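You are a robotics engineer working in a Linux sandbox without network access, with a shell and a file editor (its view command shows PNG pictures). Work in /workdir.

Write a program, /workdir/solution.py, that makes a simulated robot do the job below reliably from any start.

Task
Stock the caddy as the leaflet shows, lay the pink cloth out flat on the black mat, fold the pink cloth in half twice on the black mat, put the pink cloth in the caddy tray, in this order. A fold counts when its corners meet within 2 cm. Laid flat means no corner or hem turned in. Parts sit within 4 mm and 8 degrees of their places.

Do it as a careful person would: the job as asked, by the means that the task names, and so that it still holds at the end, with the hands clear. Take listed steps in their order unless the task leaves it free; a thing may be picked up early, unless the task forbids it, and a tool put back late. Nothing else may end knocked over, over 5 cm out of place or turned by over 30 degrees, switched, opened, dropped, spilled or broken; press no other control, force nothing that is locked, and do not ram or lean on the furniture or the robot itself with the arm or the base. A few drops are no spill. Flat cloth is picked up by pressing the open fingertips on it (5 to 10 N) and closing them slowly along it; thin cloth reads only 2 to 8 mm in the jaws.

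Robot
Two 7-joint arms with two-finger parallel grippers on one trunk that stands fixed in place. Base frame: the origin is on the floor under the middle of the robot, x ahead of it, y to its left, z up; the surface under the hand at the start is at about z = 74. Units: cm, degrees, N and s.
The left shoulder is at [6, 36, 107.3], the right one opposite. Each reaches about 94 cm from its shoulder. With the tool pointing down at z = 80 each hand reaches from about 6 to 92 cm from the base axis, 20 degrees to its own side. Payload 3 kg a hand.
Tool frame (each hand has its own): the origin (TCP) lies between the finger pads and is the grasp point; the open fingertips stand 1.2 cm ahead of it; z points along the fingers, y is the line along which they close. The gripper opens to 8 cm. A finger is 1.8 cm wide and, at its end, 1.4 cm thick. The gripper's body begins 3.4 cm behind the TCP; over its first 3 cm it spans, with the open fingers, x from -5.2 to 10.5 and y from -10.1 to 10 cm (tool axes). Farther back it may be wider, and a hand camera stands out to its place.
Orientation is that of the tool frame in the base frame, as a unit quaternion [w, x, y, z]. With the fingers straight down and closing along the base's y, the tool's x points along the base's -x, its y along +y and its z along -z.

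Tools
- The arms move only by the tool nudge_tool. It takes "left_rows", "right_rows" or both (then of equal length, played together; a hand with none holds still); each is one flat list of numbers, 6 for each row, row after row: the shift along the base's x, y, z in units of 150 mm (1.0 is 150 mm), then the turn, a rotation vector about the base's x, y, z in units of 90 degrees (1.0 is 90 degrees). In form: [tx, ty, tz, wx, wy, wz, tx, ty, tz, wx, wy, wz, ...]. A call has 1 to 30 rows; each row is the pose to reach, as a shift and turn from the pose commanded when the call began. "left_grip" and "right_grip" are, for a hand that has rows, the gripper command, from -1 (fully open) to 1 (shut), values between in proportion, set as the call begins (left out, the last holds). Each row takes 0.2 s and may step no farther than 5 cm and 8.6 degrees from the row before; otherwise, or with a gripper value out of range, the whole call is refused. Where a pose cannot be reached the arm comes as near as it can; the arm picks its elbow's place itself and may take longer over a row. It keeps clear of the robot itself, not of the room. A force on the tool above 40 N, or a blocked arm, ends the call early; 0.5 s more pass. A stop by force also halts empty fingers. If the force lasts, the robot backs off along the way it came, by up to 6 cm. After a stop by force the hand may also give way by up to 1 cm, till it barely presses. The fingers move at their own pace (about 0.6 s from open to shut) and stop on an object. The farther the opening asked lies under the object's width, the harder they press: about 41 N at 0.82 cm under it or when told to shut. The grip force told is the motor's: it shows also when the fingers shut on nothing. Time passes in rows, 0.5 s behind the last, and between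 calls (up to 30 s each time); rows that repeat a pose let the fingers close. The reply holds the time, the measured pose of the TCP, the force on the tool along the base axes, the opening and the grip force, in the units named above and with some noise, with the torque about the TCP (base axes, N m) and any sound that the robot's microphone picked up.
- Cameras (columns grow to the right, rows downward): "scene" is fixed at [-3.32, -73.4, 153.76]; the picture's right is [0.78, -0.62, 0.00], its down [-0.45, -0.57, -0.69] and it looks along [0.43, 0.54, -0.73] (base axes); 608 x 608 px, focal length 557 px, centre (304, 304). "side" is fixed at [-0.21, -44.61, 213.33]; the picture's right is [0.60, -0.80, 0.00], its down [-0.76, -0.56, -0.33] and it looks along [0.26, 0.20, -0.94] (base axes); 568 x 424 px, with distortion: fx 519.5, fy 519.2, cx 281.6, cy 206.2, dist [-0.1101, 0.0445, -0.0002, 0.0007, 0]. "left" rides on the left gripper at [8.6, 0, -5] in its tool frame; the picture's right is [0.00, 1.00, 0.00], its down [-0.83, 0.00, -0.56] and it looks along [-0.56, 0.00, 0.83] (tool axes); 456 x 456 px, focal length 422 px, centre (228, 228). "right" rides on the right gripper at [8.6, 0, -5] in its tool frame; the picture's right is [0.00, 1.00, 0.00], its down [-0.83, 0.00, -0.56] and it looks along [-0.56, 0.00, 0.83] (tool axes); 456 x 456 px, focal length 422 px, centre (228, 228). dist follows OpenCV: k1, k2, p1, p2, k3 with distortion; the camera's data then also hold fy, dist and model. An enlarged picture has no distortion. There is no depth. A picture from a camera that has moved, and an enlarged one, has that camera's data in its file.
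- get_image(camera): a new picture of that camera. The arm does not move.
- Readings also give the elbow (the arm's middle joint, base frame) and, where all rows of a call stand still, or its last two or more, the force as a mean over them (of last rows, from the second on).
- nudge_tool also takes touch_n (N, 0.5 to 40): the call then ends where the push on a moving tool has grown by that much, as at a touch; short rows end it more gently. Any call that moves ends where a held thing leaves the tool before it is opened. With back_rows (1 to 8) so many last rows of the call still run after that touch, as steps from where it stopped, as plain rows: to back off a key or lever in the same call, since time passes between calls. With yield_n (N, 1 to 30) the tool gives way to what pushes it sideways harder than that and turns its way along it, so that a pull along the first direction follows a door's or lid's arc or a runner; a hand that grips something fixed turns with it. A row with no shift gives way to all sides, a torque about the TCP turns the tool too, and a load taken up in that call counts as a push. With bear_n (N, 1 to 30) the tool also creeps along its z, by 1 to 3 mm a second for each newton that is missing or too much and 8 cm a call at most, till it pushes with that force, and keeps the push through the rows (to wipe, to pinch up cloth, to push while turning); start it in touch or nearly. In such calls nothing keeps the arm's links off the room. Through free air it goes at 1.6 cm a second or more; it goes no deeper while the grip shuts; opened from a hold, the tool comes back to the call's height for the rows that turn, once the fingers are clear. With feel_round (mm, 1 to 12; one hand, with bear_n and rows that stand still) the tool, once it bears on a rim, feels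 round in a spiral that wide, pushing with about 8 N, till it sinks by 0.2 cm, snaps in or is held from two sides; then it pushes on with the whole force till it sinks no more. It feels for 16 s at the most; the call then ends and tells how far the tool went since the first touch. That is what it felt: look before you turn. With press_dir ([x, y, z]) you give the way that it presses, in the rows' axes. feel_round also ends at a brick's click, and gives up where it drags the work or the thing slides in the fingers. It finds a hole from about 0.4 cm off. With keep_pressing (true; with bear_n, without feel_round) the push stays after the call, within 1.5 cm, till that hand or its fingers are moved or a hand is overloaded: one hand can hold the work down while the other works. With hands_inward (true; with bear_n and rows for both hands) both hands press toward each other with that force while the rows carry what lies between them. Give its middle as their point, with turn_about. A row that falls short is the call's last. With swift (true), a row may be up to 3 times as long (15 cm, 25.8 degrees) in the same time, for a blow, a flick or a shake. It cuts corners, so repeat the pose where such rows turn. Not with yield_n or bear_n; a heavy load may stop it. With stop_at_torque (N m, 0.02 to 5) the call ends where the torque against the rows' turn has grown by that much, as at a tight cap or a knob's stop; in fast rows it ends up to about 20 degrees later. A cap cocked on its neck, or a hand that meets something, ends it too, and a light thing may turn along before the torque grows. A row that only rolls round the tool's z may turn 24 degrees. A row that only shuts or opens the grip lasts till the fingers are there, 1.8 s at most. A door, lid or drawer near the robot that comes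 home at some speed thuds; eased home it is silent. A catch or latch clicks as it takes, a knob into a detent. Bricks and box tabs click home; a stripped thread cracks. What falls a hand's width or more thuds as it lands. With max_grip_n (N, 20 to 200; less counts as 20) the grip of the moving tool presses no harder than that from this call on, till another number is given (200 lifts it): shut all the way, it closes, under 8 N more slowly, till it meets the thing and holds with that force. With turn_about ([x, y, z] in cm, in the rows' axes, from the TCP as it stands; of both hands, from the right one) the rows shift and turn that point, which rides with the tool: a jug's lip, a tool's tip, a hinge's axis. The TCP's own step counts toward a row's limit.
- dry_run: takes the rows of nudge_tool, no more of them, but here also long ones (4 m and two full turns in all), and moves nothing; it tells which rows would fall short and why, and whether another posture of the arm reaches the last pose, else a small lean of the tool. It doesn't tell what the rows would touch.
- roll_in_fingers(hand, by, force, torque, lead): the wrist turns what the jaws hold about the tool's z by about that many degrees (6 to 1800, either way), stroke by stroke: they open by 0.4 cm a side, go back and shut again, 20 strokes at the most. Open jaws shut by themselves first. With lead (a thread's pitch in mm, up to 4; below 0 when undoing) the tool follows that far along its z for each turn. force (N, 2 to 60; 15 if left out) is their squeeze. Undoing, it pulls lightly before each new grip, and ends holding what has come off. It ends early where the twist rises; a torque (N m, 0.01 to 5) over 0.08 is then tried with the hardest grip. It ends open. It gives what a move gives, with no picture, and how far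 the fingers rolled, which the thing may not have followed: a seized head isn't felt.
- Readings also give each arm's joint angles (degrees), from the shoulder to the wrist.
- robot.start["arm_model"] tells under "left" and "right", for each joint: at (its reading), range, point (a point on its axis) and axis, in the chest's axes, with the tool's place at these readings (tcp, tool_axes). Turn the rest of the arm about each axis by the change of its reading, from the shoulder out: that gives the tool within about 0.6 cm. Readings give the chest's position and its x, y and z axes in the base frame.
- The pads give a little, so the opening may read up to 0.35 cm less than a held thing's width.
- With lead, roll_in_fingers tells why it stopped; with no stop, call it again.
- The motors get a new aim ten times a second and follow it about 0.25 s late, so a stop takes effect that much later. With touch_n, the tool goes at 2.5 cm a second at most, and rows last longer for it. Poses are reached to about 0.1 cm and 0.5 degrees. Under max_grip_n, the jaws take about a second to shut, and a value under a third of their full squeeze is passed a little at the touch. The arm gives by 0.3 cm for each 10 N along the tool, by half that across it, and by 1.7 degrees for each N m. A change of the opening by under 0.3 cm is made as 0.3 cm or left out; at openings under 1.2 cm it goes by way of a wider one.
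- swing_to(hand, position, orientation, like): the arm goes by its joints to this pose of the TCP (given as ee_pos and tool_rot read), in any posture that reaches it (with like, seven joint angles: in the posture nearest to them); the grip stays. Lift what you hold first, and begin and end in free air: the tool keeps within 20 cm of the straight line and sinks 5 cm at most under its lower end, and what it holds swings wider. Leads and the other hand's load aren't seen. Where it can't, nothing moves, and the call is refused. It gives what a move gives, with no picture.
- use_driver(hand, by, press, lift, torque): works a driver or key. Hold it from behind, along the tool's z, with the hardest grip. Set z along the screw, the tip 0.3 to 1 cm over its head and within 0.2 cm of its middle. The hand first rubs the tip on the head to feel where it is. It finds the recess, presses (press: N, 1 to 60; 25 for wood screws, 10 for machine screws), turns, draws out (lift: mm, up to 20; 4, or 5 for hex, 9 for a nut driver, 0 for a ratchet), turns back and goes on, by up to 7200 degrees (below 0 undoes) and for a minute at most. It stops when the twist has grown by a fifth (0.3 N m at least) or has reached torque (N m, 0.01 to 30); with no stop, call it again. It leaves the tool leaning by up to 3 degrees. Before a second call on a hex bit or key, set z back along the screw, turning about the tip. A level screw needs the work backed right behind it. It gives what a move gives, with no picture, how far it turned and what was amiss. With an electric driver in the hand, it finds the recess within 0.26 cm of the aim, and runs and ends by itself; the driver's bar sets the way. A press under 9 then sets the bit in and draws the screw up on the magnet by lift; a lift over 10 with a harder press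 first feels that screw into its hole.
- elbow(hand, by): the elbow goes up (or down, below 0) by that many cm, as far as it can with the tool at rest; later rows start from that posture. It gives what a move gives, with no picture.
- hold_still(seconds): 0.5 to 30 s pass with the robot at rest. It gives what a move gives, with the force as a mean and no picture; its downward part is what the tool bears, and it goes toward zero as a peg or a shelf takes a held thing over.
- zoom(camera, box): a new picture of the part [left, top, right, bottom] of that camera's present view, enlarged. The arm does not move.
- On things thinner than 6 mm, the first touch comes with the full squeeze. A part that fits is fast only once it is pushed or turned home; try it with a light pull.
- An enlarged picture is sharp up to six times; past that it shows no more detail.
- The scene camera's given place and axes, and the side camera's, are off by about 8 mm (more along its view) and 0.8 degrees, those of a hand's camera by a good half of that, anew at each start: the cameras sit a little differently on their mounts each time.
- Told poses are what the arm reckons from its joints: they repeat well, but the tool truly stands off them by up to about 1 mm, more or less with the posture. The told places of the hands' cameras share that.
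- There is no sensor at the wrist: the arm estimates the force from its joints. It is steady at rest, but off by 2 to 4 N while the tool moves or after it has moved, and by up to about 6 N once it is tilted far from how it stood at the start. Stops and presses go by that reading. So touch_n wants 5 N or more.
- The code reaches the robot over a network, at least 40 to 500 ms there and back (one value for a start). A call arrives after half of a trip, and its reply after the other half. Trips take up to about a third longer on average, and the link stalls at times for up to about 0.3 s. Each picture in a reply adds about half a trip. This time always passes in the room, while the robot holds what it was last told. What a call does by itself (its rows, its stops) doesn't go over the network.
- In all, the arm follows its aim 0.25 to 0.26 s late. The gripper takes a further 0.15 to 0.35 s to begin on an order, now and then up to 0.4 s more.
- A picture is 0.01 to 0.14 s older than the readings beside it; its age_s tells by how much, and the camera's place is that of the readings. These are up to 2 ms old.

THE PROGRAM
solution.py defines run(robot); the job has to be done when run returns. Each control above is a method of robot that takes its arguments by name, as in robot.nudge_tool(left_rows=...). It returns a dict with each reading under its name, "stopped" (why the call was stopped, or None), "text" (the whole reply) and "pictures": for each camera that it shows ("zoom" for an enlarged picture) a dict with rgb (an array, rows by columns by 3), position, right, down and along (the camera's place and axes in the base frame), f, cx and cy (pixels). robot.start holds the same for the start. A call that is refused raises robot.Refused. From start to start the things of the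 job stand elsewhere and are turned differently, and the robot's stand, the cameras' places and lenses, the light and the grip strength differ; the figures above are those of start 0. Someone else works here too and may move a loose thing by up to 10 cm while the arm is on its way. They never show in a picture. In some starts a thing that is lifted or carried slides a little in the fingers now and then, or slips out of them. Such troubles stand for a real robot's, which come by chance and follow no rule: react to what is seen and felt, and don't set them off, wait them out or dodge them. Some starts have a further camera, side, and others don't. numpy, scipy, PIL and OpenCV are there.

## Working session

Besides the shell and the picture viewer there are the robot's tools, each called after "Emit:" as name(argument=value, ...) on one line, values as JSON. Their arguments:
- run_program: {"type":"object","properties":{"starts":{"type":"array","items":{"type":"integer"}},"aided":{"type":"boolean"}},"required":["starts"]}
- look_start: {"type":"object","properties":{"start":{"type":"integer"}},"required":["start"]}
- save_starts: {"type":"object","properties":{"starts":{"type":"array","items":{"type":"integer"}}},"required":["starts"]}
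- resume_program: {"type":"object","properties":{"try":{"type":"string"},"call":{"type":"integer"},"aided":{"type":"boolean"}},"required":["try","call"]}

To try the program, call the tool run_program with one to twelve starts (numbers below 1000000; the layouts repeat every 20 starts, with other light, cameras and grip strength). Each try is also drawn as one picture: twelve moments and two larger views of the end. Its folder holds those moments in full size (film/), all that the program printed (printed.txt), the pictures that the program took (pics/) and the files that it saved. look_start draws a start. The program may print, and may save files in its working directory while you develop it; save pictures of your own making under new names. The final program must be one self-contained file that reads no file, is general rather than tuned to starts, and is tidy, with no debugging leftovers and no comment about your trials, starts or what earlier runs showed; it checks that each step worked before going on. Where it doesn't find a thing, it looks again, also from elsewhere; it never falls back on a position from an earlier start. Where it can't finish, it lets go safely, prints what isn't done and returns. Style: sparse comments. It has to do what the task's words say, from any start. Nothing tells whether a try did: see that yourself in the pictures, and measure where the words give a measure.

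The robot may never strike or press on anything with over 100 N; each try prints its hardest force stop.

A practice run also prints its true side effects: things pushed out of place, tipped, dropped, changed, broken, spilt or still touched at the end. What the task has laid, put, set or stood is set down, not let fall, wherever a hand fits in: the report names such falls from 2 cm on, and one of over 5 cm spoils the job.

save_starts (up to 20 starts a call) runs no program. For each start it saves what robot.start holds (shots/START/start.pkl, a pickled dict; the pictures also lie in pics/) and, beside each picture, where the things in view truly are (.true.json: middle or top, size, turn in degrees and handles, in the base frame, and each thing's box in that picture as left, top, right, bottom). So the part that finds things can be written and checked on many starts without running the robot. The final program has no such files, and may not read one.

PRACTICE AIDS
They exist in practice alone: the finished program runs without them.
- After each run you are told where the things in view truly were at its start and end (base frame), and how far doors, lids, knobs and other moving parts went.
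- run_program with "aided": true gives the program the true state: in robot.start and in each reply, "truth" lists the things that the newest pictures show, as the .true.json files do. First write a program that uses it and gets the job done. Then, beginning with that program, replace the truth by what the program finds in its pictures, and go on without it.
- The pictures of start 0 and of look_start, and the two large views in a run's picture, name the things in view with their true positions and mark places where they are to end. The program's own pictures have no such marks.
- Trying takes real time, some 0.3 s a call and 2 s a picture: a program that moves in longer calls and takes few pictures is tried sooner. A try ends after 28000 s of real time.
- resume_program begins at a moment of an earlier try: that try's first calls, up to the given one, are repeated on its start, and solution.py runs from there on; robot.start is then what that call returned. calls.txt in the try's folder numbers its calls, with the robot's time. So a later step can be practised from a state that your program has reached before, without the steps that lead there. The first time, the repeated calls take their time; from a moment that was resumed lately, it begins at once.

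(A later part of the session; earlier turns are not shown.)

```bash
cd /workdir; cat src2/b_vision.py src2/d_stock.py
```

```text
# ---------------------------------------------------------------- pictures

TABLE = 74.0
MAT_TOP = TABLE + 0.3
DECK = TABLE + 3.3


class View:
    """A picture of a hand camera. mount is the camera's shift and turn from its told place, in its own axes."""

    def __init__(self, picture, mount, opening=8.0):
        self.rgb = np.asarray(picture["rgb"], np.float32)[..., :3]
        self.smooth = cv2.GaussianBlur(self.rgb, (0, 0), 0.8)
        self.hsv = cv2.cvtColor(self.smooth, cv2.COLOR_RGB2HSV)
        self.f = picture["f"]
        self.centre = vec(picture["cx"], picture["cy"]) - 0.5
        self.told_place = vec(*picture["position"])
        self.told_axes = np.array([picture["right"], picture["down"], picture["along"]], float).T
        self.remount(mount)
        rows, cols = np.indices(self.rgb.shape[:2])
        across, down = np.abs(cols - self.centre[0]) / self.f, (rows - self.centre[1]) / self.f
        self.clear = (down < 0.27) | (across < (opening / 2 - 0.4) / 11)

    def remount(self, mount):
        self.place = self.told_place + self.told_axes @ mount[:3]
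        self.axes = self.told_axes @ Rotation.from_rotvec(mount[3:], degrees=True).as_matrix()

    def project(self, xy, z):
        xy = np.asarray(xy, float)
        points = np.concatenate([xy, np.broadcast_to(z, xy.shape[:-1])[..., None]], -1)
        local = (points - self.place) @ self.axes
        return self.centre + self.f * local[..., :2] / np.maximum(local[..., 2:], 1e-3)

    def ground(self, pixels, z):
        flat = (np.asarray(pixels, float) - self.centre) / self.f
        rays = np.concatenate([flat, np.ones_like(flat[..., :1])], -1) @ self.axes.T
        return self.place[:2] + rays[..., :2] * ((z - self.place[2]) / np.minimum(rays[..., 2], -1e-3))[..., None]

    def sample(self, image, xy, z):
        """The image's values at points of the level z (xy: rows by columns by 2); 0 outside the picture."""
        return cv2.remap(image.astype(np.float32), self.project(xy, z).astype(np.float32), None, cv2.INTER_LINEAR)

    def sees(self, xy, z):
        return self.sample(self.clear, xy, z) > 0.99

    def hue_mask(self, low, high, saturation):
        hue, sat, value = cv2.split(self.hsv)
        return ((hue - low) % 360 <= (high - low) % 360) & (sat > saturation) & (value > 20) & self.clear

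    def table_mask(self):
        return self.hue_mask(72, 190, 0.1)

    def dark_mask(self):
        rgb, table = self.smooth, self.table_mask()
        level = np.median(rgb[table][:, 1]) if table.sum() > 500 else 140.0
        spread = rgb.max(2) - rgb.min(2)
        return (rgb[..., 1] < 0.68 * level) & (spread < 0.24 * rgb.max(2) + 2) & self.clear


class Plan:
    """A grid over a part of a level plane; rows run along x and columns along y."""

    def __init__(self, centre, half, cell):
        self.cell = cell
        self.origin = np.asarray(centre, float) - half
        steps = np.arange(int(2 * half / cell) + 1) * cell
        self.xy = self.origin + np.stack(np.meshgrid(steps, steps, indexing="ij"), -1)

    def outlines(self, mask):
        """The outlines of the mask's pieces, largest first, counter-clockwise."""
        found, _ = cv2.findContours(mask.astype(np.uint8), cv2.RETR_EXTERNAL, cv2.CHAIN_APPROX_NONE)
        found = [self.origin + c[:, 0, ::-1] * self.cell for c in sorted(found, key=cv2.contourArea, reverse=True)]
        return [c if signed_area(c) > 0 else c[::-1] for c in found if len(c) > 8]

    def disc(self, radius):
        n = 2 * int(round(radius / self.cell)) + 1
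        return cv2.getStructuringElement(cv2.MORPH_ELLIPSE, (n, n))

    def opened(self, mask, radius):
        return cv2.morphologyEx(mask.astype(np.uint8), cv2.MORPH_OPEN, self.disc(radius)) > 0

    def closed(self, mask, radius):
        return cv2.morphologyEx(mask.astype(np.uint8), cv2.MORPH_CLOSE, self.disc(radius)) > 0

    def at(self, image, xy):
        index = np.clip(np.round((np.asarray(xy) - self.origin) / self.cell).astype(int), 0, len(image) - 1)
        return image[index[..., 0], index[..., 1]]


def signed_area(outline):
    return float(cross(outline, np.roll(outline, -1, 0)).sum() / 2)


class Box:
    """A rectangle on the table. Its u axis is the one nearest to the base's x."""

    def __init__(self, centre, yaw, size):
        quarter = round(yaw / 90)
        self.centre = np.asarray(centre, float)
        self.yaw = yaw - 90 * quarter
        self.size = np.asarray(size, float)[::-1 if quarter % 2 else 1]
        self.u, self.v = heading(self.yaw), heading(self.yaw + 90)

    @classmethod
    def around(cls, points):
        centre, size, yaw = cv2.minAreaRect(np.asarray(points, np.float32))
        return cls(centre, yaw, size)

    def point(self, u, v):
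        return self.centre + np.multiply.outer(u, self.u) + np.multiply.outer(v, self.v)

    def local(self, xy):
        return (np.asarray(xy) - self.centre) @ np.array([self.u, self.v]).T

    def sides(self):
        """The outward normal, distance from the middle and half length of each side."""
        a, b = self.size / 2
        return [(self.u, a, b), (self.v, b, a), (-self.u, a, b), (-self.v, b, a)]


def find_mat(views):
    """The box round the largest dark patch that the table surrounds, and whether all of it was in view."""
    plan = Plan((60, 0), 75, 0.4)
    dark = sum(v.sample(v.dark_mask(), plan.xy, MAT_TOP) for v in views)
    table = sum(v.sample(v.table_mask(), plan.xy, MAT_TOP) for v in views)
    seen = sum(v.sees(plan.xy, MAT_TOP).astype(int) for v in views)
    best, best_score = (None, False), 0
    for outline in plan.outlines(plan.opened(plan.closed(dark > 0.45 * np.maximum(seen, 1), 0.4), 2.0))[:6]:
        box = Box.around(outline)
        rims = [box.centre + n * (d + 1.8) + np.outer(np.linspace(-h, h, 20), (-n[1], n[0])) for n, d, h in box.sides()]
        framed = [np.mean(plan.at(table, rim) > 0.5) for rim in rims]
        score = signed_area(outline) * np.mean(framed) ** 2
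        if box.size.max() < 48 and score > max(best_score, 30):
            best, best_score = (box, min(framed) > 0.3 and box.size.min() > 0.9 * box.size.max()), score
    return best


def mat_edge_pixels(view, mat, window):
    """For each side of the mat, the pixels at which its edge shows against the table."""
    across = np.arange(-window - 0.6, window + 0.6, 0.04)
    dark, table = view.dark_mask(), view.table_mask()
    found = []
    for normal, distance, half in mat.sides():
        along = np.arange(-half + 2, half - 2, 0.8)
        xy = mat.centre + np.outer(along, (-normal[1], normal[0]))[:, None] + np.outer(distance + across, normal)
        green = view.sample(view.rgb[..., 1], xy, MAT_TOP)
        inside, outside = view.sample(dark, xy, MAT_TOP), view.sample(table, xy, MAT_TOP)
        slope = ndimage.gaussian_filter1d(green, 2.5, axis=1, order=1)
        fit = (np.roll(inside, 12, 1) > 0.9) & (np.roll(outside, -12, 1) > 0.9)
        slope = np.where(fit, slope, 0)[:, 14:-14]
        peak = slope.argmax(1)
        good = slope.max(1) > 1.5
        found.append(view.project(xy[np.arange(len(xy)), peak + 14][good], MAT_TOP))
    return found


def calibrate(views, mat, mounts):
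    """Fits the hand cameras' mounts and the mat's place so that all views agree on the mat's edges."""
    def unpack(x):
        return Box(x[12:14], x[14], x[15:17]), {LEFT: x[:6], RIGHT: x[6:12]}

    def residuals(x):
        box, trial = unpack(x)
        errors = [x[:12] / 0.45]
        for (hand, view), sides in zip(views, edges):
            view.remount(trial[hand])
            for (normal, distance, _), pixels in zip(box.sides(), sides):
                flank_shows = (view.place[:2] - box.centre) @ normal > distance
                xy = view.ground(pixels, TABLE if flank_shows else MAT_TOP)
                errors.append(((xy - box.centre) @ normal - distance) / 0.15)
        return np.concatenate(errors)

    x = np.concatenate([mounts[LEFT], mounts[RIGHT], mat.centre, [mat.yaw], mat.size])
    for window in (2.2, 0.6):
        mat, mounts = unpack(x)
        for hand, view in views:
            view.remount(mounts[hand])
        edges = [mat_edge_pixels(view, mat, window) for _, view in views]
        x = optimize.least_squares(residuals, x, loss="soft_l1", f_scale=1.0).x
    errors = np.abs(residuals(x)[12:]) * 0.15
    return (*unpack(x), float(np.median(errors)) if len(errors) > 150 else np.inf)


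def find_caddy(view):
    """The box round the caddy and whether all of it is in view."""
    plan = Plan(view.ground(view.centre, DECK), 45, 0.2)
    orange = view.sample(view.hue_mask(8, 42, 0.5), plan.xy, DECK) > 0.5
    inner = cv2.erode(view.sees(plan.xy, DECK).astype(np.uint8), plan.disc(0.6))
    for outline in plan.outlines(plan.opened(plan.closed(orange, 0.6), 1.6))[:1]:
        if signed_area(outline) > 60:
            return Box.around(outline), plan.at(inner, outline).mean() > 0.97
    return None, False


def find_hole(view, near, radius, search):
    """The middle of the hole of this radius in the caddy's deck within search of near, or None."""
    plan = Plan(near, search + radius + 1, 0.08)
    light = np.log(view.sample(view.smooth[..., :2].sum(2), plan.xy, DECK) + 20)
    deck = view.sample(view.hue_mask(8, 46, 0.4), plan.xy, DECK)
    spokes = np.array([heading(a) for a in np.arange(0, 360, 10)])
    score = np.zeros_like(light)
    for spoke in spokes:
        inner, outer = (tuple(-np.round(spoke * (radius + d) / plan.cell).astype(int)) for d in (-0.16, 0.16))
        step = np.roll(light, outer, (0, 1)) - np.roll(light, inner, (0, 1))
        score += np.clip(step / 0.25, -1, 1) * np.roll(deck, outer, (0, 1)) / len(spokes)
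    score[np.linalg.norm(plan.xy - near, axis=2) > search] = 0
    if score.max() < 0.65:
        return None
    centre = plan.xy.reshape(-1, 2)[score.argmax()]
    xy = centre + spokes[:, None] * (radius + np.arange(-0.45, 0.45, 0.02))[:, None]
    slope = ndimage.gaussian_filter1d(view.sample(view.rgb[..., :2].sum(2), xy, DECK), 2.5, axis=1, order=1)[:, 8:-8]
    rim = xy[np.arange(len(xy)), slope.argmax(1) + 8]
    fit = optimize.least_squares(lambda c: np.linalg.norm(rim - c[:2], axis=1) - c[2], [*centre, radius],
                                 loss="cauchy", f_scale=0.03).x
    return fit[:2] if abs(fit[2] - radius) < 0.12 else None


# cap: heights and radii of the coloured top; grip: the TCP's height over the part's foot; hole: its hole's radius
Part = namedtuple("Part", "name hue saturation cap diameter height grip hole")
PARTS = (
    Part("spray bottle", (200, 242), 0.3, ((10.1, 0.72), (11.5, 0.72)), 3.8, 11.5, 8.4, 2.0),
    Part("glue stick", (246, 305), 0.2, ((5.8, 1.35), (9.2, 1.35)), 2.7, 9.2, 8.5, 1.45),
    Part("oil dropper", (33, 66), 0.42, ((5.2, 0.95), (6.2, 0.95), (8.8, 0.3)), 1.9, 8.8, 6.1, 1.05),
    Part("tube of needles", (345, 15), 0.42, ((3.4, 0.7), (8.6, 0.75)), 1.5, 8.6, 7.0, 0.8),
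)


def part_mask(view, part):
    low, high = part.hue
    orange = view.hue_mask(12, 40, 0.6)
    if 30 < low < 60 and orange.sum() > 4000:
        low = max(low, np.median(view.hsv[orange][:, 0]) + 8)
    return view.hue_mask(low, high, part.saturation)


def find_part(view, part, foot=TABLE):
    """Places where the part may stand, best first, each with how well a patch of its colour matches its cap."""
    level = foot + np.mean([z for z, _ in part.cap])
    scale = view.f / norm(view.place - vec(*view.ground(view.centre, level), level))
    gap = cv2.getStructuringElement(cv2.MORPH_ELLIPSE, (2 * int(0.2 * scale) + 1,) * 2)
    mask = cv2.morphologyEx(part_mask(view, part).astype(np.uint8), cv2.MORPH_CLOSE, gap)
    mask = cv2.morphologyEx(mask, cv2.MORPH_OPEN, gap)
    _, labels, stats, centroids = cv2.connectedComponentsWithStats(mask)
    ring = np.array([heading(a) for a in range(0, 360, 15)])
    places = []
    for k in np.argsort(-stats[1:, cv2.CC_STAT_AREA])[:8] + 1:
        area = stats[k, cv2.CC_STAT_AREA]
        target = xy = view.ground(centroids[k], level)
        if area < 20 or norm(xy - view.place[:2]) > 70:
            continue
        for _ in range(3):
            cap = np.concatenate([view.project(xy + r * ring, foot + z) for z, r in part.cap])
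            hull = cv2.convexHull(cap.astype(np.float32))
            m = cv2.moments(hull)
            xy = xy + target - view.ground(vec(m["m10"], m["m01"]) / m["m00"], level)
        model = cv2.fillConvexPoly(np.zeros_like(mask), np.round(hull * 16).astype(np.int32), 1, shift=4) > 0
        common = (model & (labels == k)).sum()
        places.append((xy, common / (max(model.sum(), m["m00"]) + area - common)))
    return sorted((p for p in places if p[1] > 0.12), key=lambda p: -p[1])


# ---------------------------------------------------------------- stocking the caddy

HOLE_FLOOR = TABLE + 0.7


class Stocker:
    """Stands each part in the hole of its size, in the leaflet's order, with the right hand."""

    def __init__(self, bench):
        self.bench, self.arms = bench, bench.arms
        self.places, self.holes = {}, {}

    def run(self):
        self.overview()
        for part in PARTS:
            for _ in range(6):
                try:
                    self.stock(part)
                    break
                except Failed as trouble:
                    print(f"{part.name}: {trouble}; trying again")
                    self.arms.set_opening([RIGHT], min(8, part.diameter + 2), rows=2)
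                    self.overview()
            else:
                raise Failed(f"the {part.name} is not in the caddy")

    def overview(self):
        view = self.bench.locate_caddy()
        for part in PARTS:
            hole = find_hole(view, self.bench.caddy.centre, part.hole, 15)
            if hole is not None:
                self.holes[part] = hole
            places = self.loose(view, part)
            if places:
                self.places[part] = places[0]
        self.last_overview = view

    def loose(self, view, part):
        return [xy for xy, _ in find_part(view, part) if not self.bench.in_caddy(xy)]

    def look_down(self, xy, z, yaw=0.0):
        return self.bench.look(RIGHT, xy, z, 23, yaw=yaw, above=(0, 20))

    def stock(self, part):
        if part not in self.holes:
            raise Failed("its hole was not seen")
        view = self.look_down(self.holes[part], DECK + 2)
        if self.seated(view, part):
            return
        hole = find_hole(view, self.holes[part], part.hole, 2.0)
        if hole is None:
            raise Failed("its hole is not where it was")
        self.holes[part] = hole
        self.pick(part, *self.locate(part))
        self.insert(part)
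        if not self.seated(self.look_down(hole, DECK + 2), part):
            raise Failed("it does not stand in its hole")
        self.places[part] = hole

    def seated(self, view, part):
        return any(match > 0.5 and norm(xy - self.holes[part]) < 0.7 for xy, match in find_part(view, part, HOLE_FLOOR))

    def candidates(self, part):
        yield from self.loose(self.last_overview, part)[:3]
        for u, v in ((-16, 0), (-12, -22), (-12, 22), (5, -24), (8, 20)):
            yield from self.loose(self.bench.look(RIGHT, self.bench.caddy.point(u, v), TABLE, 44), part)[:2]

    def locate(self, part):
        """Where the part stands, seen from straight above, and the yaw to take it with."""
        for xy in self.candidates(part):
            for _ in range(3):
                yaw = self.grasp_yaw(part, xy)
                view = self.look_down(xy, TABLE + part.height - 2, yaw)
                found = [(p, match) for p, match in find_part(view, part) if match > 0.3 and not self.bench.in_caddy(p)]
                if not found:
                    break
                xy, match = found[0]
                if norm(xy - view.place[:2]) < 1.2:
                    if match > 0.62:
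                        return xy, yaw
                    break
        raise Failed("it was not found standing")

    def neighbours(self, part):
        return [(xy, other) for other, xy in self.places.items() if other != part]

    def grasp_yaw(self, part, xy):
        """The yaw nearest to straight ahead at which the fingers keep clear of the other parts."""
        def room(yaw):
            tips = [xy + side * (part.diameter / 2 + d) * heading(yaw + 90) for side in (-1, 1) for d in (1.5, 3)]
            return min([2.2] + [norm(t - q) - other.diameter / 2 for t in tips for q, other in self.neighbours(part)])
        return max(range(-45, 135, 15), key=lambda yaw: room(yaw) - abs(yaw) / 300)

    def pick(self, part, xy, yaw):
        grasp = pose(xy, TABLE + part.grip, yaw)
        self.bench.travel({RIGHT: at_height(grasp, TABLE + 15)}, height=TABLE + 15, opening=part.diameter + 2)
        if not any(norm(p - xy) < 1.1 for p, _ in find_part(self.bench.view(RIGHT), part)):
            raise Failed("it has been moved")
        self.arms.settle(RIGHT)
        if self.arms.move(RIGHT, grasp, step=1.0, touch_n=6):
            raise Failed("the fingers met something on the way down")
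        self.arms.set_opening([RIGHT], 0, rows=3)
        if abs(self.arms.width(RIGHT) - part.diameter) > 0.5:
            raise Failed(f"the jaws closed to {self.arms.width(RIGHT)} cm")

    def check_hold(self, part):
        if self.arms.width(RIGHT) < part.diameter - 0.6:
            raise Failed("it slipped out of the fingers")

    def insert(self, part):
        start, hole = self.arms.aim[RIGHT], self.holes[part]
        way = np.linspace(start[:2], hole, 30)
        tops = [HOLE_FLOOR + other.height for q, other in self.neighbours(part)
                if np.linalg.norm(way - q, axis=1).min() < 5.5]
        height = max(tops + [DECK]) + 1.5 + part.grip
        self.bench.travel({RIGHT: pose(hole, DECK + 0.7 + part.grip, self.bench.caddy.yaw)}, height=height, step=3)
        self.check_hold(part)
        self.arms.settle(RIGHT)
        bottom = HOLE_FLOOR + part.grip
        self.arms.move(RIGHT, at_height(self.arms.aim[RIGHT], bottom - 0.5), step=0.3, touch_n=6)
        for radius in (4, 8):
            if self.arms.aim[RIGHT][2] < bottom + 1.2:
                break
            self.arms.move(RIGHT, self.arms.aim[RIGHT], bear_n=10, feel_round=radius)
            self.check_hold(part)
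        self.arms.set_opening([RIGHT], part.diameter + 1.2, rows=2)
```

```bash
cd /workdir; cat src2/t_dev.py src2/t_run.py src2/t_x_fold.py src2/t_x_stow.py x.sh xs.sh; cat v/notes.py; ls runs | tail -30; nproc
```

```text
import pickle, time, os
np.set_printoptions(precision=1,suppress=True,linewidth=200)
LOG=open('log.txt','w')
def log(*a):
    LOG.write(' '.join(str(round(float(x),2)) if isinstance(x,(float,np.floating)) else str(x).replace('\n','') for x in a)+'\n'); LOG.flush()
class Spy:
    def __init__(s,r):
        s.r=r; s.start=r.start; s.Refused=r.Refused; s.T={t['name']:t for t in r.start.get('truth',[])}; s.t=r.start.get('time',0); s.n=0; s.k=0
        if 'left_ee_pos' not in s.start: s.start=r.hold_still(seconds=0.5); s.n+=1
    def __getattr__(s,n):
        f=getattr(s.r,n)
        def g(**k):
            o=f(**k); s.n+=1
            for t in o.get('truth',[]): s.T[t['name']]=t
            s.t=o.get('time',s.t)
            if o.get('stopped') and ('touch_n' not in k or '40 N' in o['stopped'] or 'left the' in o['stopped']): log('   !',s.t,o['stopped'][:75])
            if 'feel_round' in k: log('   feel',o['text'].split('time:')[0][:200],o['right_ee_pos'])
            return o
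        return g
    def cloth(s):
        c=s.T.get('pink cloth')
        if not c: return None
        q=np.array(c['own_corners']); d=np.linalg.norm(q[:,None]-q,axis=2)
        return (q.round(1).tolist(),c['lies_open'],c['top_z'],np.sort(d[np.triu_indices(4,1)])[[1,5]].round(1).tolist())
    def note(s,tag,*w):
        rest=[]
        for x in w:
            if isinstance(x,(Shape,View)):
                v=x.view if isinstance(x,Shape) else x
                im=v.rgb.clip(0,255).astype(np.uint8)[...,::-1].copy()
                for y in w:
                    if isinstance(y,np.ndarray) and y.shape[-1]==2:
                        for p in v.project(y.reshape(-1,2),74.4): cv2.circle(im,tuple(int(t) for t in p),3,(0,255,255),1)
                c=s.T.get('pink cloth')
                if c:
                    for i,q in enumerate(c['own_corners']):
                        p=v.project(vec(*q[:2]),q[2]); cv2.drawMarker(im,tuple(int(t) for t in np.clip(p,-999,999)),(255,255,0),cv2.MARKER_CROSS,6)
                cv2.imwrite(f'n{s.k:02d}_{tag}.png',im); pickle.dump((v.__dict__|{'smooth':None,'hsv':None,'rgb':v.rgb.astype(np.uint8)},c),open(f'n{s.k:02d}_{tag}.pkl','wb')); s.k+=1
                if isinstance(x,Shape): rest.append(f'area {x.area/900:.3f}')
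            else: rest.append(x)
        log(f'[{s.n}] {s.t:.0f}',tag,*rest,'|',s.cloth())
def setup(robot,stock=True):
    R=Spy(robot); B=Bench(R)
    of=B.arms.follow
    def follow(paths,**k):
        r=of(paths,**k)
        for h in paths:
            j=np.array(B.arms.reading[h+'_joint angles']); lo=np.array([-164,-99,-164,6,-164,-33,-209 if h==LEFT else -119]); hi=np.array([164,99,164,174,164,179,119 if h==LEFT else 209])
            if (np.minimum(j-lo,hi-j)<4).any() and R.t>getattr(B,'warned',0)+15: B.warned=R.t; log('   ! limit',R.t,h,j.round(0).tolist(),B.arms.aim[h].round(0).tolist())
        if r=='out of reach': log('   ! reach',R.t,{h:(p[-1].round(0).tolist(),B.arms.aim[h].round(0).tolist(),round(stretch_of(h,p[-1])),B.arms.reading[h+'_joint angles']) for h,p in paths.items()})
        return r
    B.arms.follow=follow
    st=STATES.get(f"{robot.start.get('time',0):.1f}")
    if st: B.mat=Box(*st['mat']); B.caddy=Box(*st['caddy']); B.mounts={h:np.array(m) for h,m in st['mounts'].items()}
    else:
        B.survey()
        if stock and R.start.get('time',0)<5: Stocker(B).run()
        else: B.locate_caddy()
    log('STATE',repr(dict(mat=(B.mat.centre.tolist(),float(B.mat.yaw),B.mat.size.tolist()),caddy=(B.caddy.centre.tolist(),float(B.caddy.yaw),B.caddy.size.tolist()),mounts={h:m.tolist() for h,m in B.mounts.items()})))
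    H=Handler(B); op=H.pinch
    def pinch(g,**k):
        try: op(g,**k)
        finally: log('   pinch',{h:(B.arms.aim[h].round(1).tolist(),B.arms.width(h)) for h in g})
    H.pinch=pinch
    return R,B,H
VARS=[{},dict(overlap=0.5),dict(inset=0.1,pitch=16),dict(end=0)]
def run(robot):
    try:
        R,B,H=setup(robot,False)
        S=Spreader(H); S.note=R.note; F=Folder(H,S.home); F.note=R.note
        k=int(abs(B.mounts[LEFT][3])*1000)%len(VARS); F.P.update(VARS[k]); log('VAR',k,VARS[k])
        sh=S.run()
        sh=F.fold_first(sh)
        sh=F.fold_second(sh)
        F.stow(sh)
        B.rest(*HANDS)
    except Failed as e: print('FAILED',e); log('FAILED',e)
def lay2(H,R,middle,direction,way):
    A=H.arms; held={h:A.aim[h] for h in HANDS}
    across=vec(-direction[1],direction[0]); span=held[LEFT][:2]-held[RIGHT][:2]; across*=np.sign(across@span); turn=wrap(bearing(across)-bearing(span))
    H.carry({h:[shifted(p,dz=9)] for h,p in held.items()},step=2)
    for part in (way[:1],way[1:]):
        g={h:[pose(middle+SIDE[h]*across*norm(span)/2+s*direction,TABLE+z,p[3]+turn,p[4],np.sign(heading(p[3]+90)@-direction)*roll) for s,z,roll in part] for h,p in held.items()}
        H.carry(g,step=1.5)
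        if len(part)==1:
            q=np.array(R.T['pink cloth']['own_corners']); log('HANG len',(A.aim[LEFT][2]-q[:,2])[ORDER],'v',(q[:,1]-A.aim[LEFT][1])[ORDER],'u',(q[:,0]-A.aim[LEFT][0])[ORDER],A.width(LEFT),A.width(RIGHT))
            R.note('hang',H.bench.view(LEFT))
ORDER=[1,0,3,2]
def run(robot):
    try:
        R,B,H=setup(robot,False); A=B.arms; u,v=B.mat.u,B.mat.v
        S=Spreader(H); F=Folder(H,S.home); F.note=R.note
        sh=H.see(B.mat.point(0,2),42); R.note('fold1',sh)
        a,b,c,d=fr=sh.frame(); yaw=bearing(b-a+c-d)+90; out=heading(yaw)
        fold=sh.hem_at(fr.mean(0)-7.5*out,-out)+P['bias']*u
        B.rest(LEFT)
        H.pinch({RIGHT:touching(fold+P['inset']*out+P['rb']*u,0,yaw,P['pitch'])},opening=P['ro'],lift=0.1)
        g=A.aim[RIGHT]
        B.travel({LEFT:pose(fold+17.5*out,TABLE+3.5,yaw-180,6)},opening=P['lo'])
        H.carry({RIGHT:[pose(g,g[2]+P['dz'],yaw+P['ry'],P['tip'])]},step=1.0)
        hem=F.lower_hem(fold+13.5*out,out)
        o=touching(hem+0.7*out,TABLE+2.6,yaw-180,P['lp']) if P['lp'] else pose(hem+1.6*out,TABLE+2.6,yaw-180)
        A.move(LEFT,o); H.press([LEFT],-0.6); o[2]=A.aim[LEFT][2]-0.25; A.move(LEFT,o)
        A.move(LEFT,shifted(o,*(-0.7-P['overlap'])*out),step=0.4); R.note('inside',B.view(LEFT))
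        H.press([LEFT]); log('z',A.aim[LEFT][2]+0.15-o[2]+0.35)
        if P['down']: H.carry({RIGHT:[pose(g,g[2]+P['down'][0],yaw,P['down'][1])]},step=1.0); R.note('down',B.view(LEFT))
        H.shut([LEFT]); H.holding.add(LEFT); R.note('shut',B.view(LEFT),A.width(LEFT),A.width(RIGHT))
        H.carry({LEFT:[shifted(A.aim[LEFT],dz=2)],RIGHT:[pose(g,g[2]+2,yaw,P['end'])]},step=1)
        R.note('level',B.view(LEFT))
        lay2(H,R,B.mat.point(-3,1.8),-u,P['way'])
        H.release(); q=np.array(R.T['pink cloth']['own_corners']); log('LAID',(q-q.mean(0))[ORDER].T,R.cloth()[3])
        B.rest(RIGHT)
        p=pose(B.mat.point(-3,18),TABLE+9,-90,15); B.travel({LEFT:p},exact=False,opening=8); R.note('side',B.view(LEFT))
    except Failed as e: print('FAILED',e); log('FAILED',e)
P=dict(bias=0,rb=0,ry=0,inset=0.1,pitch=16,ro=5,lo=4.5,dz=2,tip=22,lp=0,overlap=0.8,down=None,end=10,
 way=((-15,20.2,0),(-15,17,0),(-10,15.2,0),(-5,11.2,0),(1,5.7,0),(5,3.7,0),(6.5,2.9,0)))
ORDER=[1,0,3,2]
def rel(R,tag):
    q=np.array(R.T['pink cloth']['own_corners']); log(tag,(q-q.mean(0))[ORDER].T,R.cloth()[1:])
def run(robot):
    try:
        R,B,H=setup(robot,False); A=B.arms; u,v=B.mat.u,B.mat.v
        rel(R,'LAID0')
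        sh=H.see(B.mat.point(-3,2),30); R.note('fold2',sh)
        tray=Box(B.caddy.point(0,-2.7),B.caddy.yaw,(18.6,18.6))
        box=Box.around(sh.outline); e=P['e']; edge=sh.hem_at(box.point(e*box.size[0]/2,P['side']),e*box.u); w=-e*box.u
        o=P['o']
        B.travel({RIGHT:pose(edge+(o/2-P['gap'])*w,TABLE+4,box.yaw+90,0,e*P['roll']),LEFT:pose(edge+2*w+(18-P['side'])*v,TABLE+5,-90,20)},opening=o)
        A.set_opening([LEFT],8)
        H.press([RIGHT],P['deep']); log('z',A.aim[RIGHT][2]+P['deep'],A.force(RIGHT)); R.note('pressed',B.view(LEFT))
        base=A.aim[RIGHT].copy(); low=lambda o,r: 1.2*np.cos(np.radians(r))+(o/2+1.4)*np.sin(np.radians(r))
        for k,opening in enumerate(np.arange(o-0.7,0.7,-0.7)):
            r=min(P['roll']*(o+1.4)/(opening+1.4),P['rmax']) if P['rmax'] else P['roll']
            p=shifted(base,*P['go']*(k+1)*w,low(opening,r)-low(o,P['roll']) if P['rmax'] else 0); p[5]=e*r
            A.move(RIGHT,p,opening=opening)
            if k%3==1: R.note('closing',B.view(LEFT),A.width(RIGHT),A.force(RIGHT))
        H.shut([RIGHT]); H.holding.add(RIGHT); R.note('shut',B.view(LEFT),A.width(RIGHT)); rel(R,'LAID1')
        held=A.aim[RIGHT]
        H.carry({RIGHT:[shifted(held,*2*w,5)]},step=1.5); R.note('up',B.view(LEFT))
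        H.carry({RIGHT:[shifted(held,*7*w,11),at_height(shifted(held,*11*w),TABLE+19)],LEFT:[shifted(A.aim[LEFT],-3*e,6,3),shifted(A.aim[LEFT],-9*e,8,12)]},step=2.0)
        q=np.array(R.T['pink cloth']['own_corners']); log('HANG len',(A.aim[RIGHT][2]-q[:,2])[ORDER],'v',(q[:,1]-A.aim[RIGHT][1])[ORDER],'u',(q[:,0]-A.aim[RIGHT][0])[ORDER],A.width(RIGHT)); R.note('hang',B.view(LEFT))
        B.rest(LEFT)
        if np.ptp(q[:,2])>6: raise Failed('missed')
        d=P['dir']*tray.u
        way=[pose(tray.centre+s*d+P['tv']*tray.v,TABLE+z,tray.yaw+90,P['pitch'],P['dir']*r) for s,z,r in P['way']]
        H.carry({RIGHT:[at_height(A.aim[RIGHT],TABLE+30),at_height(way[0],TABLE+30),way[0]]},step=2.0)
        H.carry({RIGHT:way},step=1.5); rel(R,'LAID2')
        H.release(opening=3); rel(R,'LAID3')
        R.note('tray',Shape(B.look(RIGHT,tray.centre,TABLE,32),TABLE+1))
    except Failed as e: print('FAILED',e); log('FAILED',e)
P=dict(rmax=0,pitch=0,e=1,o=5,gap=0.5,roll=2,deep=0.12,go=0.35,side=0,dir=-1,tv=0,way=((-12,18,0),(-11,15.5,0),(-4,13,0),(2,7.5,0),(6.5,3.8,0)))
#!/bin/bash
# x.sh try:call 'python dict update'
cd /workdir; cp src2/t_x.py /tmp/x.py; echo "P.update($2); log('P',dict($2))" >> /tmp/x.py; ./mk2.sh /tmp/x.py $1
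#!/bin/bash
cd /workdir; n=${1:-1}; rs=$(ls runs | tail -$n); for r in $rs; do echo "== $r"; grep -E "^P |HANG|LAID|FAILED|!|^z|pinch|shut|fold1" runs/$r/log.txt | cut -c1-200; done; rm -f v/m.png; python3 v/notes.py $(echo $rs | tr ' ' ',') "${2:-inside|down|shut|level|hang|side}" ${3:-6} ${4:-300}; date
import sys,glob,cv2,re,os
sys.path.insert(0,'/workdir/v'); from pk import mont
# notes.py RUNS(comma) regex cols size
ims=[];lab=[]
for r in sys.argv[1].split(','):
  for d in sorted(glob.glob(f'/workdir/runs/{r}*'),key=lambda d:int(d.split('start')[-1])):
    for f in sorted(glob.glob(d+'/n*.png')):
        if re.search(sys.argv[2],os.path.basename(f)): ims.append(cv2.imread(f)[...,::-1]); lab.append(d.split('start')[-1]+' '+os.path.basename(f)[1:-4])
mont(ims,int(sys.argv[3]),int(sys.argv[4]),labels=lab)
059_start3
059_start5
059_start6
059_start9
060_start9
061_start9
062_start9
063_start0
063_start1
063_start11
063_start12
063_start13
063_start14
063_start16
063_start2
063_start3
063_start5
063_start6
063_start9
064_start5
065_start9
066_start9
067_start9
068_start9
069_start9
070_start9
071_start9
072_start9
073_start9
074_start9
2
```

```bash
cd /workdir; cut -c1-260 runs/063_start13/log.txt; grep -c . runs/063_start13/calls.txt; sed -n 100,140p runs/063_start13/calls.txt | cut -c1-200; echo; grep -h "^[^ ]* [0-9]* shut\|^P " runs/06[6-9]*/log.txt runs/07*/log.txt | cut -c1-130; grep -l "slipped\|left the" runs/0[3-6]*/log.txt | wc -l; ls runs | wc -l
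```

```text
STATE {'mat': ([53.07191444810416, -12.943240642532587], 0.20861772390542155, [35.89903276629451, 35.965006710921486]), 'caddy': ([54.76129913330078, -46.70875549316406], 0.0, [20.000003814697266, 25.200000762939453]), 'mounts': {'left': [0.09335951901740477, 
VAR 0 {}
[26] 36 pile area 0.254 | ([[43.8, 9.2, 74.1], [55.5, 14.1, 74.1], [62.5, 25.5, 74.1], [55.2, 8.0, 74.1]], 0.26, 79.4, [11.5, 24.8])
   pinch {'left': ([62.3, 21.7, 76.2, -90.4, 0.0, 0.0], 0.27)}
[38] 69 kite area 0.268 [ 50.6 -14.2] 35.63 | ([[51.4, -14.2, 74.4], [39.3, -0.1, 75.1], [44.5, 24.5, 78.2], [42.2, -0.3, 74.4]], 0.36, 78.2, [16.7, 39.5])
   pinch {'right': ([48.8, -11.3, 76.5, 120.0, 0.0, 0.0], 0.37)}
[45] 93 diagonal 37.0 | ([[38.6, -19.2, 102.2], [37.3, 2.3, 85.5], [37.5, 24.9, 103.9], [39.6, 2.8, 87.3]], 0.12, 103.9, [26.6, 44.1])
[51] 106 triangle area 0.292 [43.7  2.4] | ([[60.8, -18.9, 76.1], [43.7, 2.6, 75.1], [65.3, 21.9, 74.7], [45.8, 2.8, 74.4]], 0.46, 78.0, [26.4, 41.1])
   pinch {'left': ([47.0, 2.4, 76.6, -3.6, 0.0, 0.0], 0.24)}
[59] 123 edge 22.19 | ([[50.2, -21.2, 109.4], [50.6, 6.7, 110.4], [50.6, 4.6, 82.0], [48.4, -17.7, 88.0]], 0.14, 110.4, [23.2, 37.6])
[66] 137 toward area 0.792 [[ 35.7 -21.6] [ 61.6 -14.7] [ 62.6   8.1] [ 33.4   6.5]] | ([[36.0, -21.5, 75.2], [33.3, 6.7, 74.1], [62.8, 8.3, 74.1], [56.9, -15.5, 75.4]], 0.82, 77.2, [24.6, 40.1])
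   pinch {'left': ([59.2, 6.7, 76.2, -92.5, 0.0, 0.0], 0.26), 'right': ([58.9, -12.8, 76.6, 87.5, 0.0, 0.0], 0.26)}
[74] 157 edge 20.62 | ([[50.0, -26.9, 82.1], [51.8, 1.4, 80.8], [52.5, 3.7, 104.4], [54.1, -21.5, 102.8]], 0.08, 107.1, [23.7, 37.9])
[81] 173 away area 0.817 [[ 44.4 -27.6] [ 70.3 -24.3] [ 70.2   3.3] [ 44.2   2.2]] [26.1 27.6 26.1 29.8] [0.8 2.9 0.8 0. ] | ([[44.2, -26.6, 74.8], [44.2, 2.4, 74.5], [68.8, 3.6, 74.4], [66.2, -21.2, 75.6]], 0.82, 77.6, [24.6, 39.0])
[89] 193 drawn area 0.950 [[-16.5 -12.9] [ 13.1 -10. ] [ 13.1  17.8] [-16.6  16.7]] [29.7 27.8 29.8 29.6] [0.6 0.1 0.3 0. ] | ([[36.3, -25.1, 74.6], [36.2, 3.7, 74.6], [65.9, 4.8, 74.4], [63.8, -23.1, 76.3]], 0.96, 76.7, [28.0, 42.1])
   ! 204.9 stopped in row 1 (right hand): the force on the tool passed its limit at 40
   pinch {'left': ([39.6, 2.5, 76.6, -89.8, 0.0, 0.2], 0.26), 'right': ([39.6, -23.8, 76.6, 90.3, -0.3, 0.0], 0.26)}
[99] 214 edge 28.0 | ([[52.6, -21.7, 104.2], [52.7, 8.1, 104.2], [51.7, 8.2, 80.6], [54.2, -19.6, 81.9]], 0.06, 107.2, [23.6, 38.1])
[106] 230 toward area 0.865 [[ 35.5 -22.2] [ 61.1 -18.9] [ 61.8   8.2] [ 34.6   7.7]] | ([[37.1, -21.9, 74.4], [36.1, 7.4, 74.1], [62.1, 8.3, 74.1], [58.9, -17.5, 76.4]], 0.88, 76.8, [26.0, 39.2])
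   pinch {'left': ([58.3, 6.5, 76.2, -91.6, 0.0, 0.0], 0.26), 'right': ([58.0, -17.3, 76.5, 88.4, 0.0, 0.0], 0.31)}
[114] 253 edge 24.06 | ([[51.3, -24.1, 83.1], [52.5, 5.1, 84.0], [52.3, 5.6, 104.5], [53.1, -22.1, 106.0]], 0.1, 107.5, [23.1, 36.6])
   ! limit 262.3 right [-127.0, -49.0, 145.0, 112.0, 62.0, 18.0, -117.0] [68.0, -21.0, 77.0, 90.0, 0.0, -18.0]
[121] 270 away area 0.863 [[ 45.7 -25.8] [ 71.5 -24. ] [ 70.3   5.3] [ 43.7   4.1]] [25.9 29.3 26.7 29.9] [0.4 1.  0.  0.4] | ([[46.1, -25.6, 74.4], [44.2, 3.9, 74.4], [69.3, 5.5, 74.4], [71.3, -21.0, 75.2]], 0.87, 77.3, [25.6, 38.8])
[129] 289 drawn area 0.974 [[-16.4 -13.2] [ 13.1 -11.9] [ 12.8  17.4] [-17.   16.7]] [29.5 29.4 29.8 29.9] [0.2 1.  0.2 0.1] | ([[37.1, -26.0, 74.4], [36.2, 3.4, 74.4], [65.8, 4.3, 74.4], [64.7, -23.8, 75.8]], 1.0, 75.8, [28.2, 41.7])
[137] 304 brushed area 0.986 [[-16.2 -13.1] [ 13.7 -12.3] [ 12.7  17.4] [-17.   16.7]] [29.9 29.8 29.7 29.8] [0.2 0.3 0.1 0.2] | ([[37.2, -26.0, 74.4], [36.2, 3.4, 74.4], [65.7, 4.3, 74.4], [65.9, -24.8, 75.8]], 1.0, 75.8, [29.1, 41.6])
   ! reach 312.4 {'left': ([38.0, -11.0, 77.0, 2.0, 15.0, 0.0], [38.0, -9.0, 91.0, 1.0, 14.0, 0.0], 47, [-45.1, -59.6, 98.5, 126.7, 63.7, 52.8, 18.8]), 'right': ([65.0, -10.0, 77.0, 2.0, 0.0, 0.0], [65.0, -10.0, 91.0, 2.0, -0.0, -0.0], 56, [-107.6, -43.8, 122.
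   pinch {'left': ([38.3, -8.8, 91.4, 1.1, 14.0, 0.3], 4.51), 'right': ([64.8, -10.4, 90.9, 1.7, -0.3, -0.1], 4.49)}
FAILED the hand did not get to its place: out of reach
139
100 215.6 s nudge_tool
101 220.8 s nudge_tool
102 221.7 s nudge_tool
103 224.4 s nudge_tool
104 225.7 s nudge_tool
105 229.6 s nudge_tool
106 229.9 s get_image
107 234.6 s nudge_tool
108 236.9 s nudge_tool
109 239.0 s nudge_tool
110 240.0 s nudge_tool
111 245.9 s nudge_tool
112 247.5 s nudge_tool
113 250.7 s nudge_tool
114 252.6 s nudge_tool
115 255.4 s nudge_tool
116 260.6 s nudge_tool
117 262.3 s nudge_tool
118 264.6 s nudge_tool
119 266.1 s nudge_tool
120 270.1 s nudge_tool
121 270.4 s get_image
122 274.4 s nudge_tool
123 276.4 s nudge_tool
124 278.4 s nudge_tool
125 279.4 s nudge_tool
126 284.5 s nudge_tool
127 285.6 s nudge_tool
128 289.4 s nudge_tool
129 289.6 s get_image
130 291.1 s nudge_tool
131 293.4 s nudge_tool
132 295.5 s nudge_tool
133 296.5 s nudge_tool
134 300.5 s nudge_tool
135 301.4 s nudge_tool
136 304.2 s nudge_tool
137 304.4 s get_image
138 307.4 s nudge_tool
139 312.4 s nudge_tool

P {'ry': -4, 'down': (2, 22)}
[23] 348 shut 0.23 0.32 | ([[40.4, 15.0, 74.4], [40.4, 14.9, 74.6], [66.8, 15.1, 75.0], [67.2, 15.0, 74.4]], 0.46, 78.2, [0.7, 26.
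P {'lp': 15, 'overlap': 0.5, 'down': (0.1, 10)}
[23] 353 shut 0.7 0.36 | ([[39.2, 14.1, 74.4], [40.9, 15.4, 74.4], [66.3, 15.8, 74.8], [68.2, 14.5, 74.4]], 0.46, 76.3, [2.3, 29.0
P {'dir': 1}
[18] 411 shut 0.38 | ([[56.5, 15.4, 74.7], [56.1, 15.5, 74.5], [57.7, 15.5, 75.8], [56.8, 14.9, 74.4]], 0.23, 77.2, [0.7, 2.1])
P {'dir': -1, 'side': 2, 'o': 4}
[15] 402 shut 0.8 | ([[56.2, 15.4, 74.5], [56.1, 15.5, 74.4], [56.7, 15.5, 76.0], [56.8, 14.9, 74.4]], 0.24, 76.5, [0.8, 1.7])
P {'dir': 1, 'o': 4, 'roll': 5, 'side': 1}
[15] 403 shut 0.23 | ([[56.3, 15.4, 74.6], [56.1, 15.5, 74.5], [56.7, 14.6, 76.3], [56.8, 14.9, 74.4]], 0.25, 76.4, [0.7, 2.1])
P {'dir': 1, 'o': 4, 'roll': 6, 'side': 1}
[15] 403 shut 0.7 | ([[56.2, 15.0, 74.7], [56.1, 15.5, 74.6], [55.9, 14.9, 77.3], [56.5, 14.4, 74.6]], 0.24, 77.3, [0.7, 2.8])
P {'e': -1, 'dir': -1, 'o': 5, 'roll': 9, 'side': 1}
[18] 406 shut 0.4 | ([[56.5, 15.3, 74.5], [56.2, 15.5, 74.4], [57.4, 15.4, 75.7], [57.0, 15.0, 74.4]], 0.21, 77.5, [0.6, 1.8])
P {'e': -1, 'dir': -1, 'o': 4.5, 'roll': 4, 'side': 5, 'tv': 4.5, 'rmax': 8}
[16] 405 shut 0.55 | ([[56.8, 15.1, 74.4], [56.2, 15.5, 74.4], [55.3, 17.1, 75.0], [57.3, 14.6, 74.4]], 0.24, 77.2, [0.7, 3.3])
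P {'e': 1, 'dir': 1, 'o': 6.5, 'roll': 4, 'side': 1, 'rmax': 8, 'way': ((-12, 16, 0), (-10, 13, 0), (-4, 10.5, 0), (1, 6.5, 0), (3
[20] 409 shut 0.84 | ([[53.2, 15.0, 75.6], [53.6, 15.0, 75.2], [53.4, 15.1, 76.2], [53.6, 15.1, 75.5]], 0.2, 77.2, [0.4, 1.0])
7
142
```

```bash
cd /workdir; grep -H "slipped\|left the" runs/0[3-6]*/log.txt | cut -c1-130; ls runs/063_start13
```

```text
runs/043_start5/log.txt:   ! 43.6 stopped in row 5 (right hand): the held thing left the tool; the commanded 
runs/059_start0/log.txt:   ! 71.7 stopped in row 4 (right hand): the held thing left the tool; the commanded 
runs/059_start14/log.txt:   ! 219.5 stopped in row 2 (right hand): the held thing left the tool; the commanded 
runs/060_start9/log.txt:FAILED the cloth slipped out of the fingers
runs/063_start16/log.txt:   ! 390.0 stopped in row 1 (right hand): the held thing left the tool; the commanded 
runs/063_start2/log.txt:   ! 407.4 stopped in row 1 (right hand): the held thing left the tool; the commanded 
runs/063_start6/log.txt:FAILED the cloth slipped out of the fingers
calls.txt
film
film.png
log.txt
n00_pile.pkl
n00_pile.png
n01_kite.pkl
n01_kite.png
n02_triangle.pkl
n02_triangle.png
n03_toward.pkl
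n03_toward.png
n04_away.pkl
n04_away.png
n05_drawn.pkl
n05_drawn.png
n06_toward.pkl
n06_toward.png
n07_away.pkl
n07_away.png
n08_drawn.pkl
n08_drawn.png
n09_brushed.pkl
n09_brushed.png
pics
printed.txt
solution.py
```

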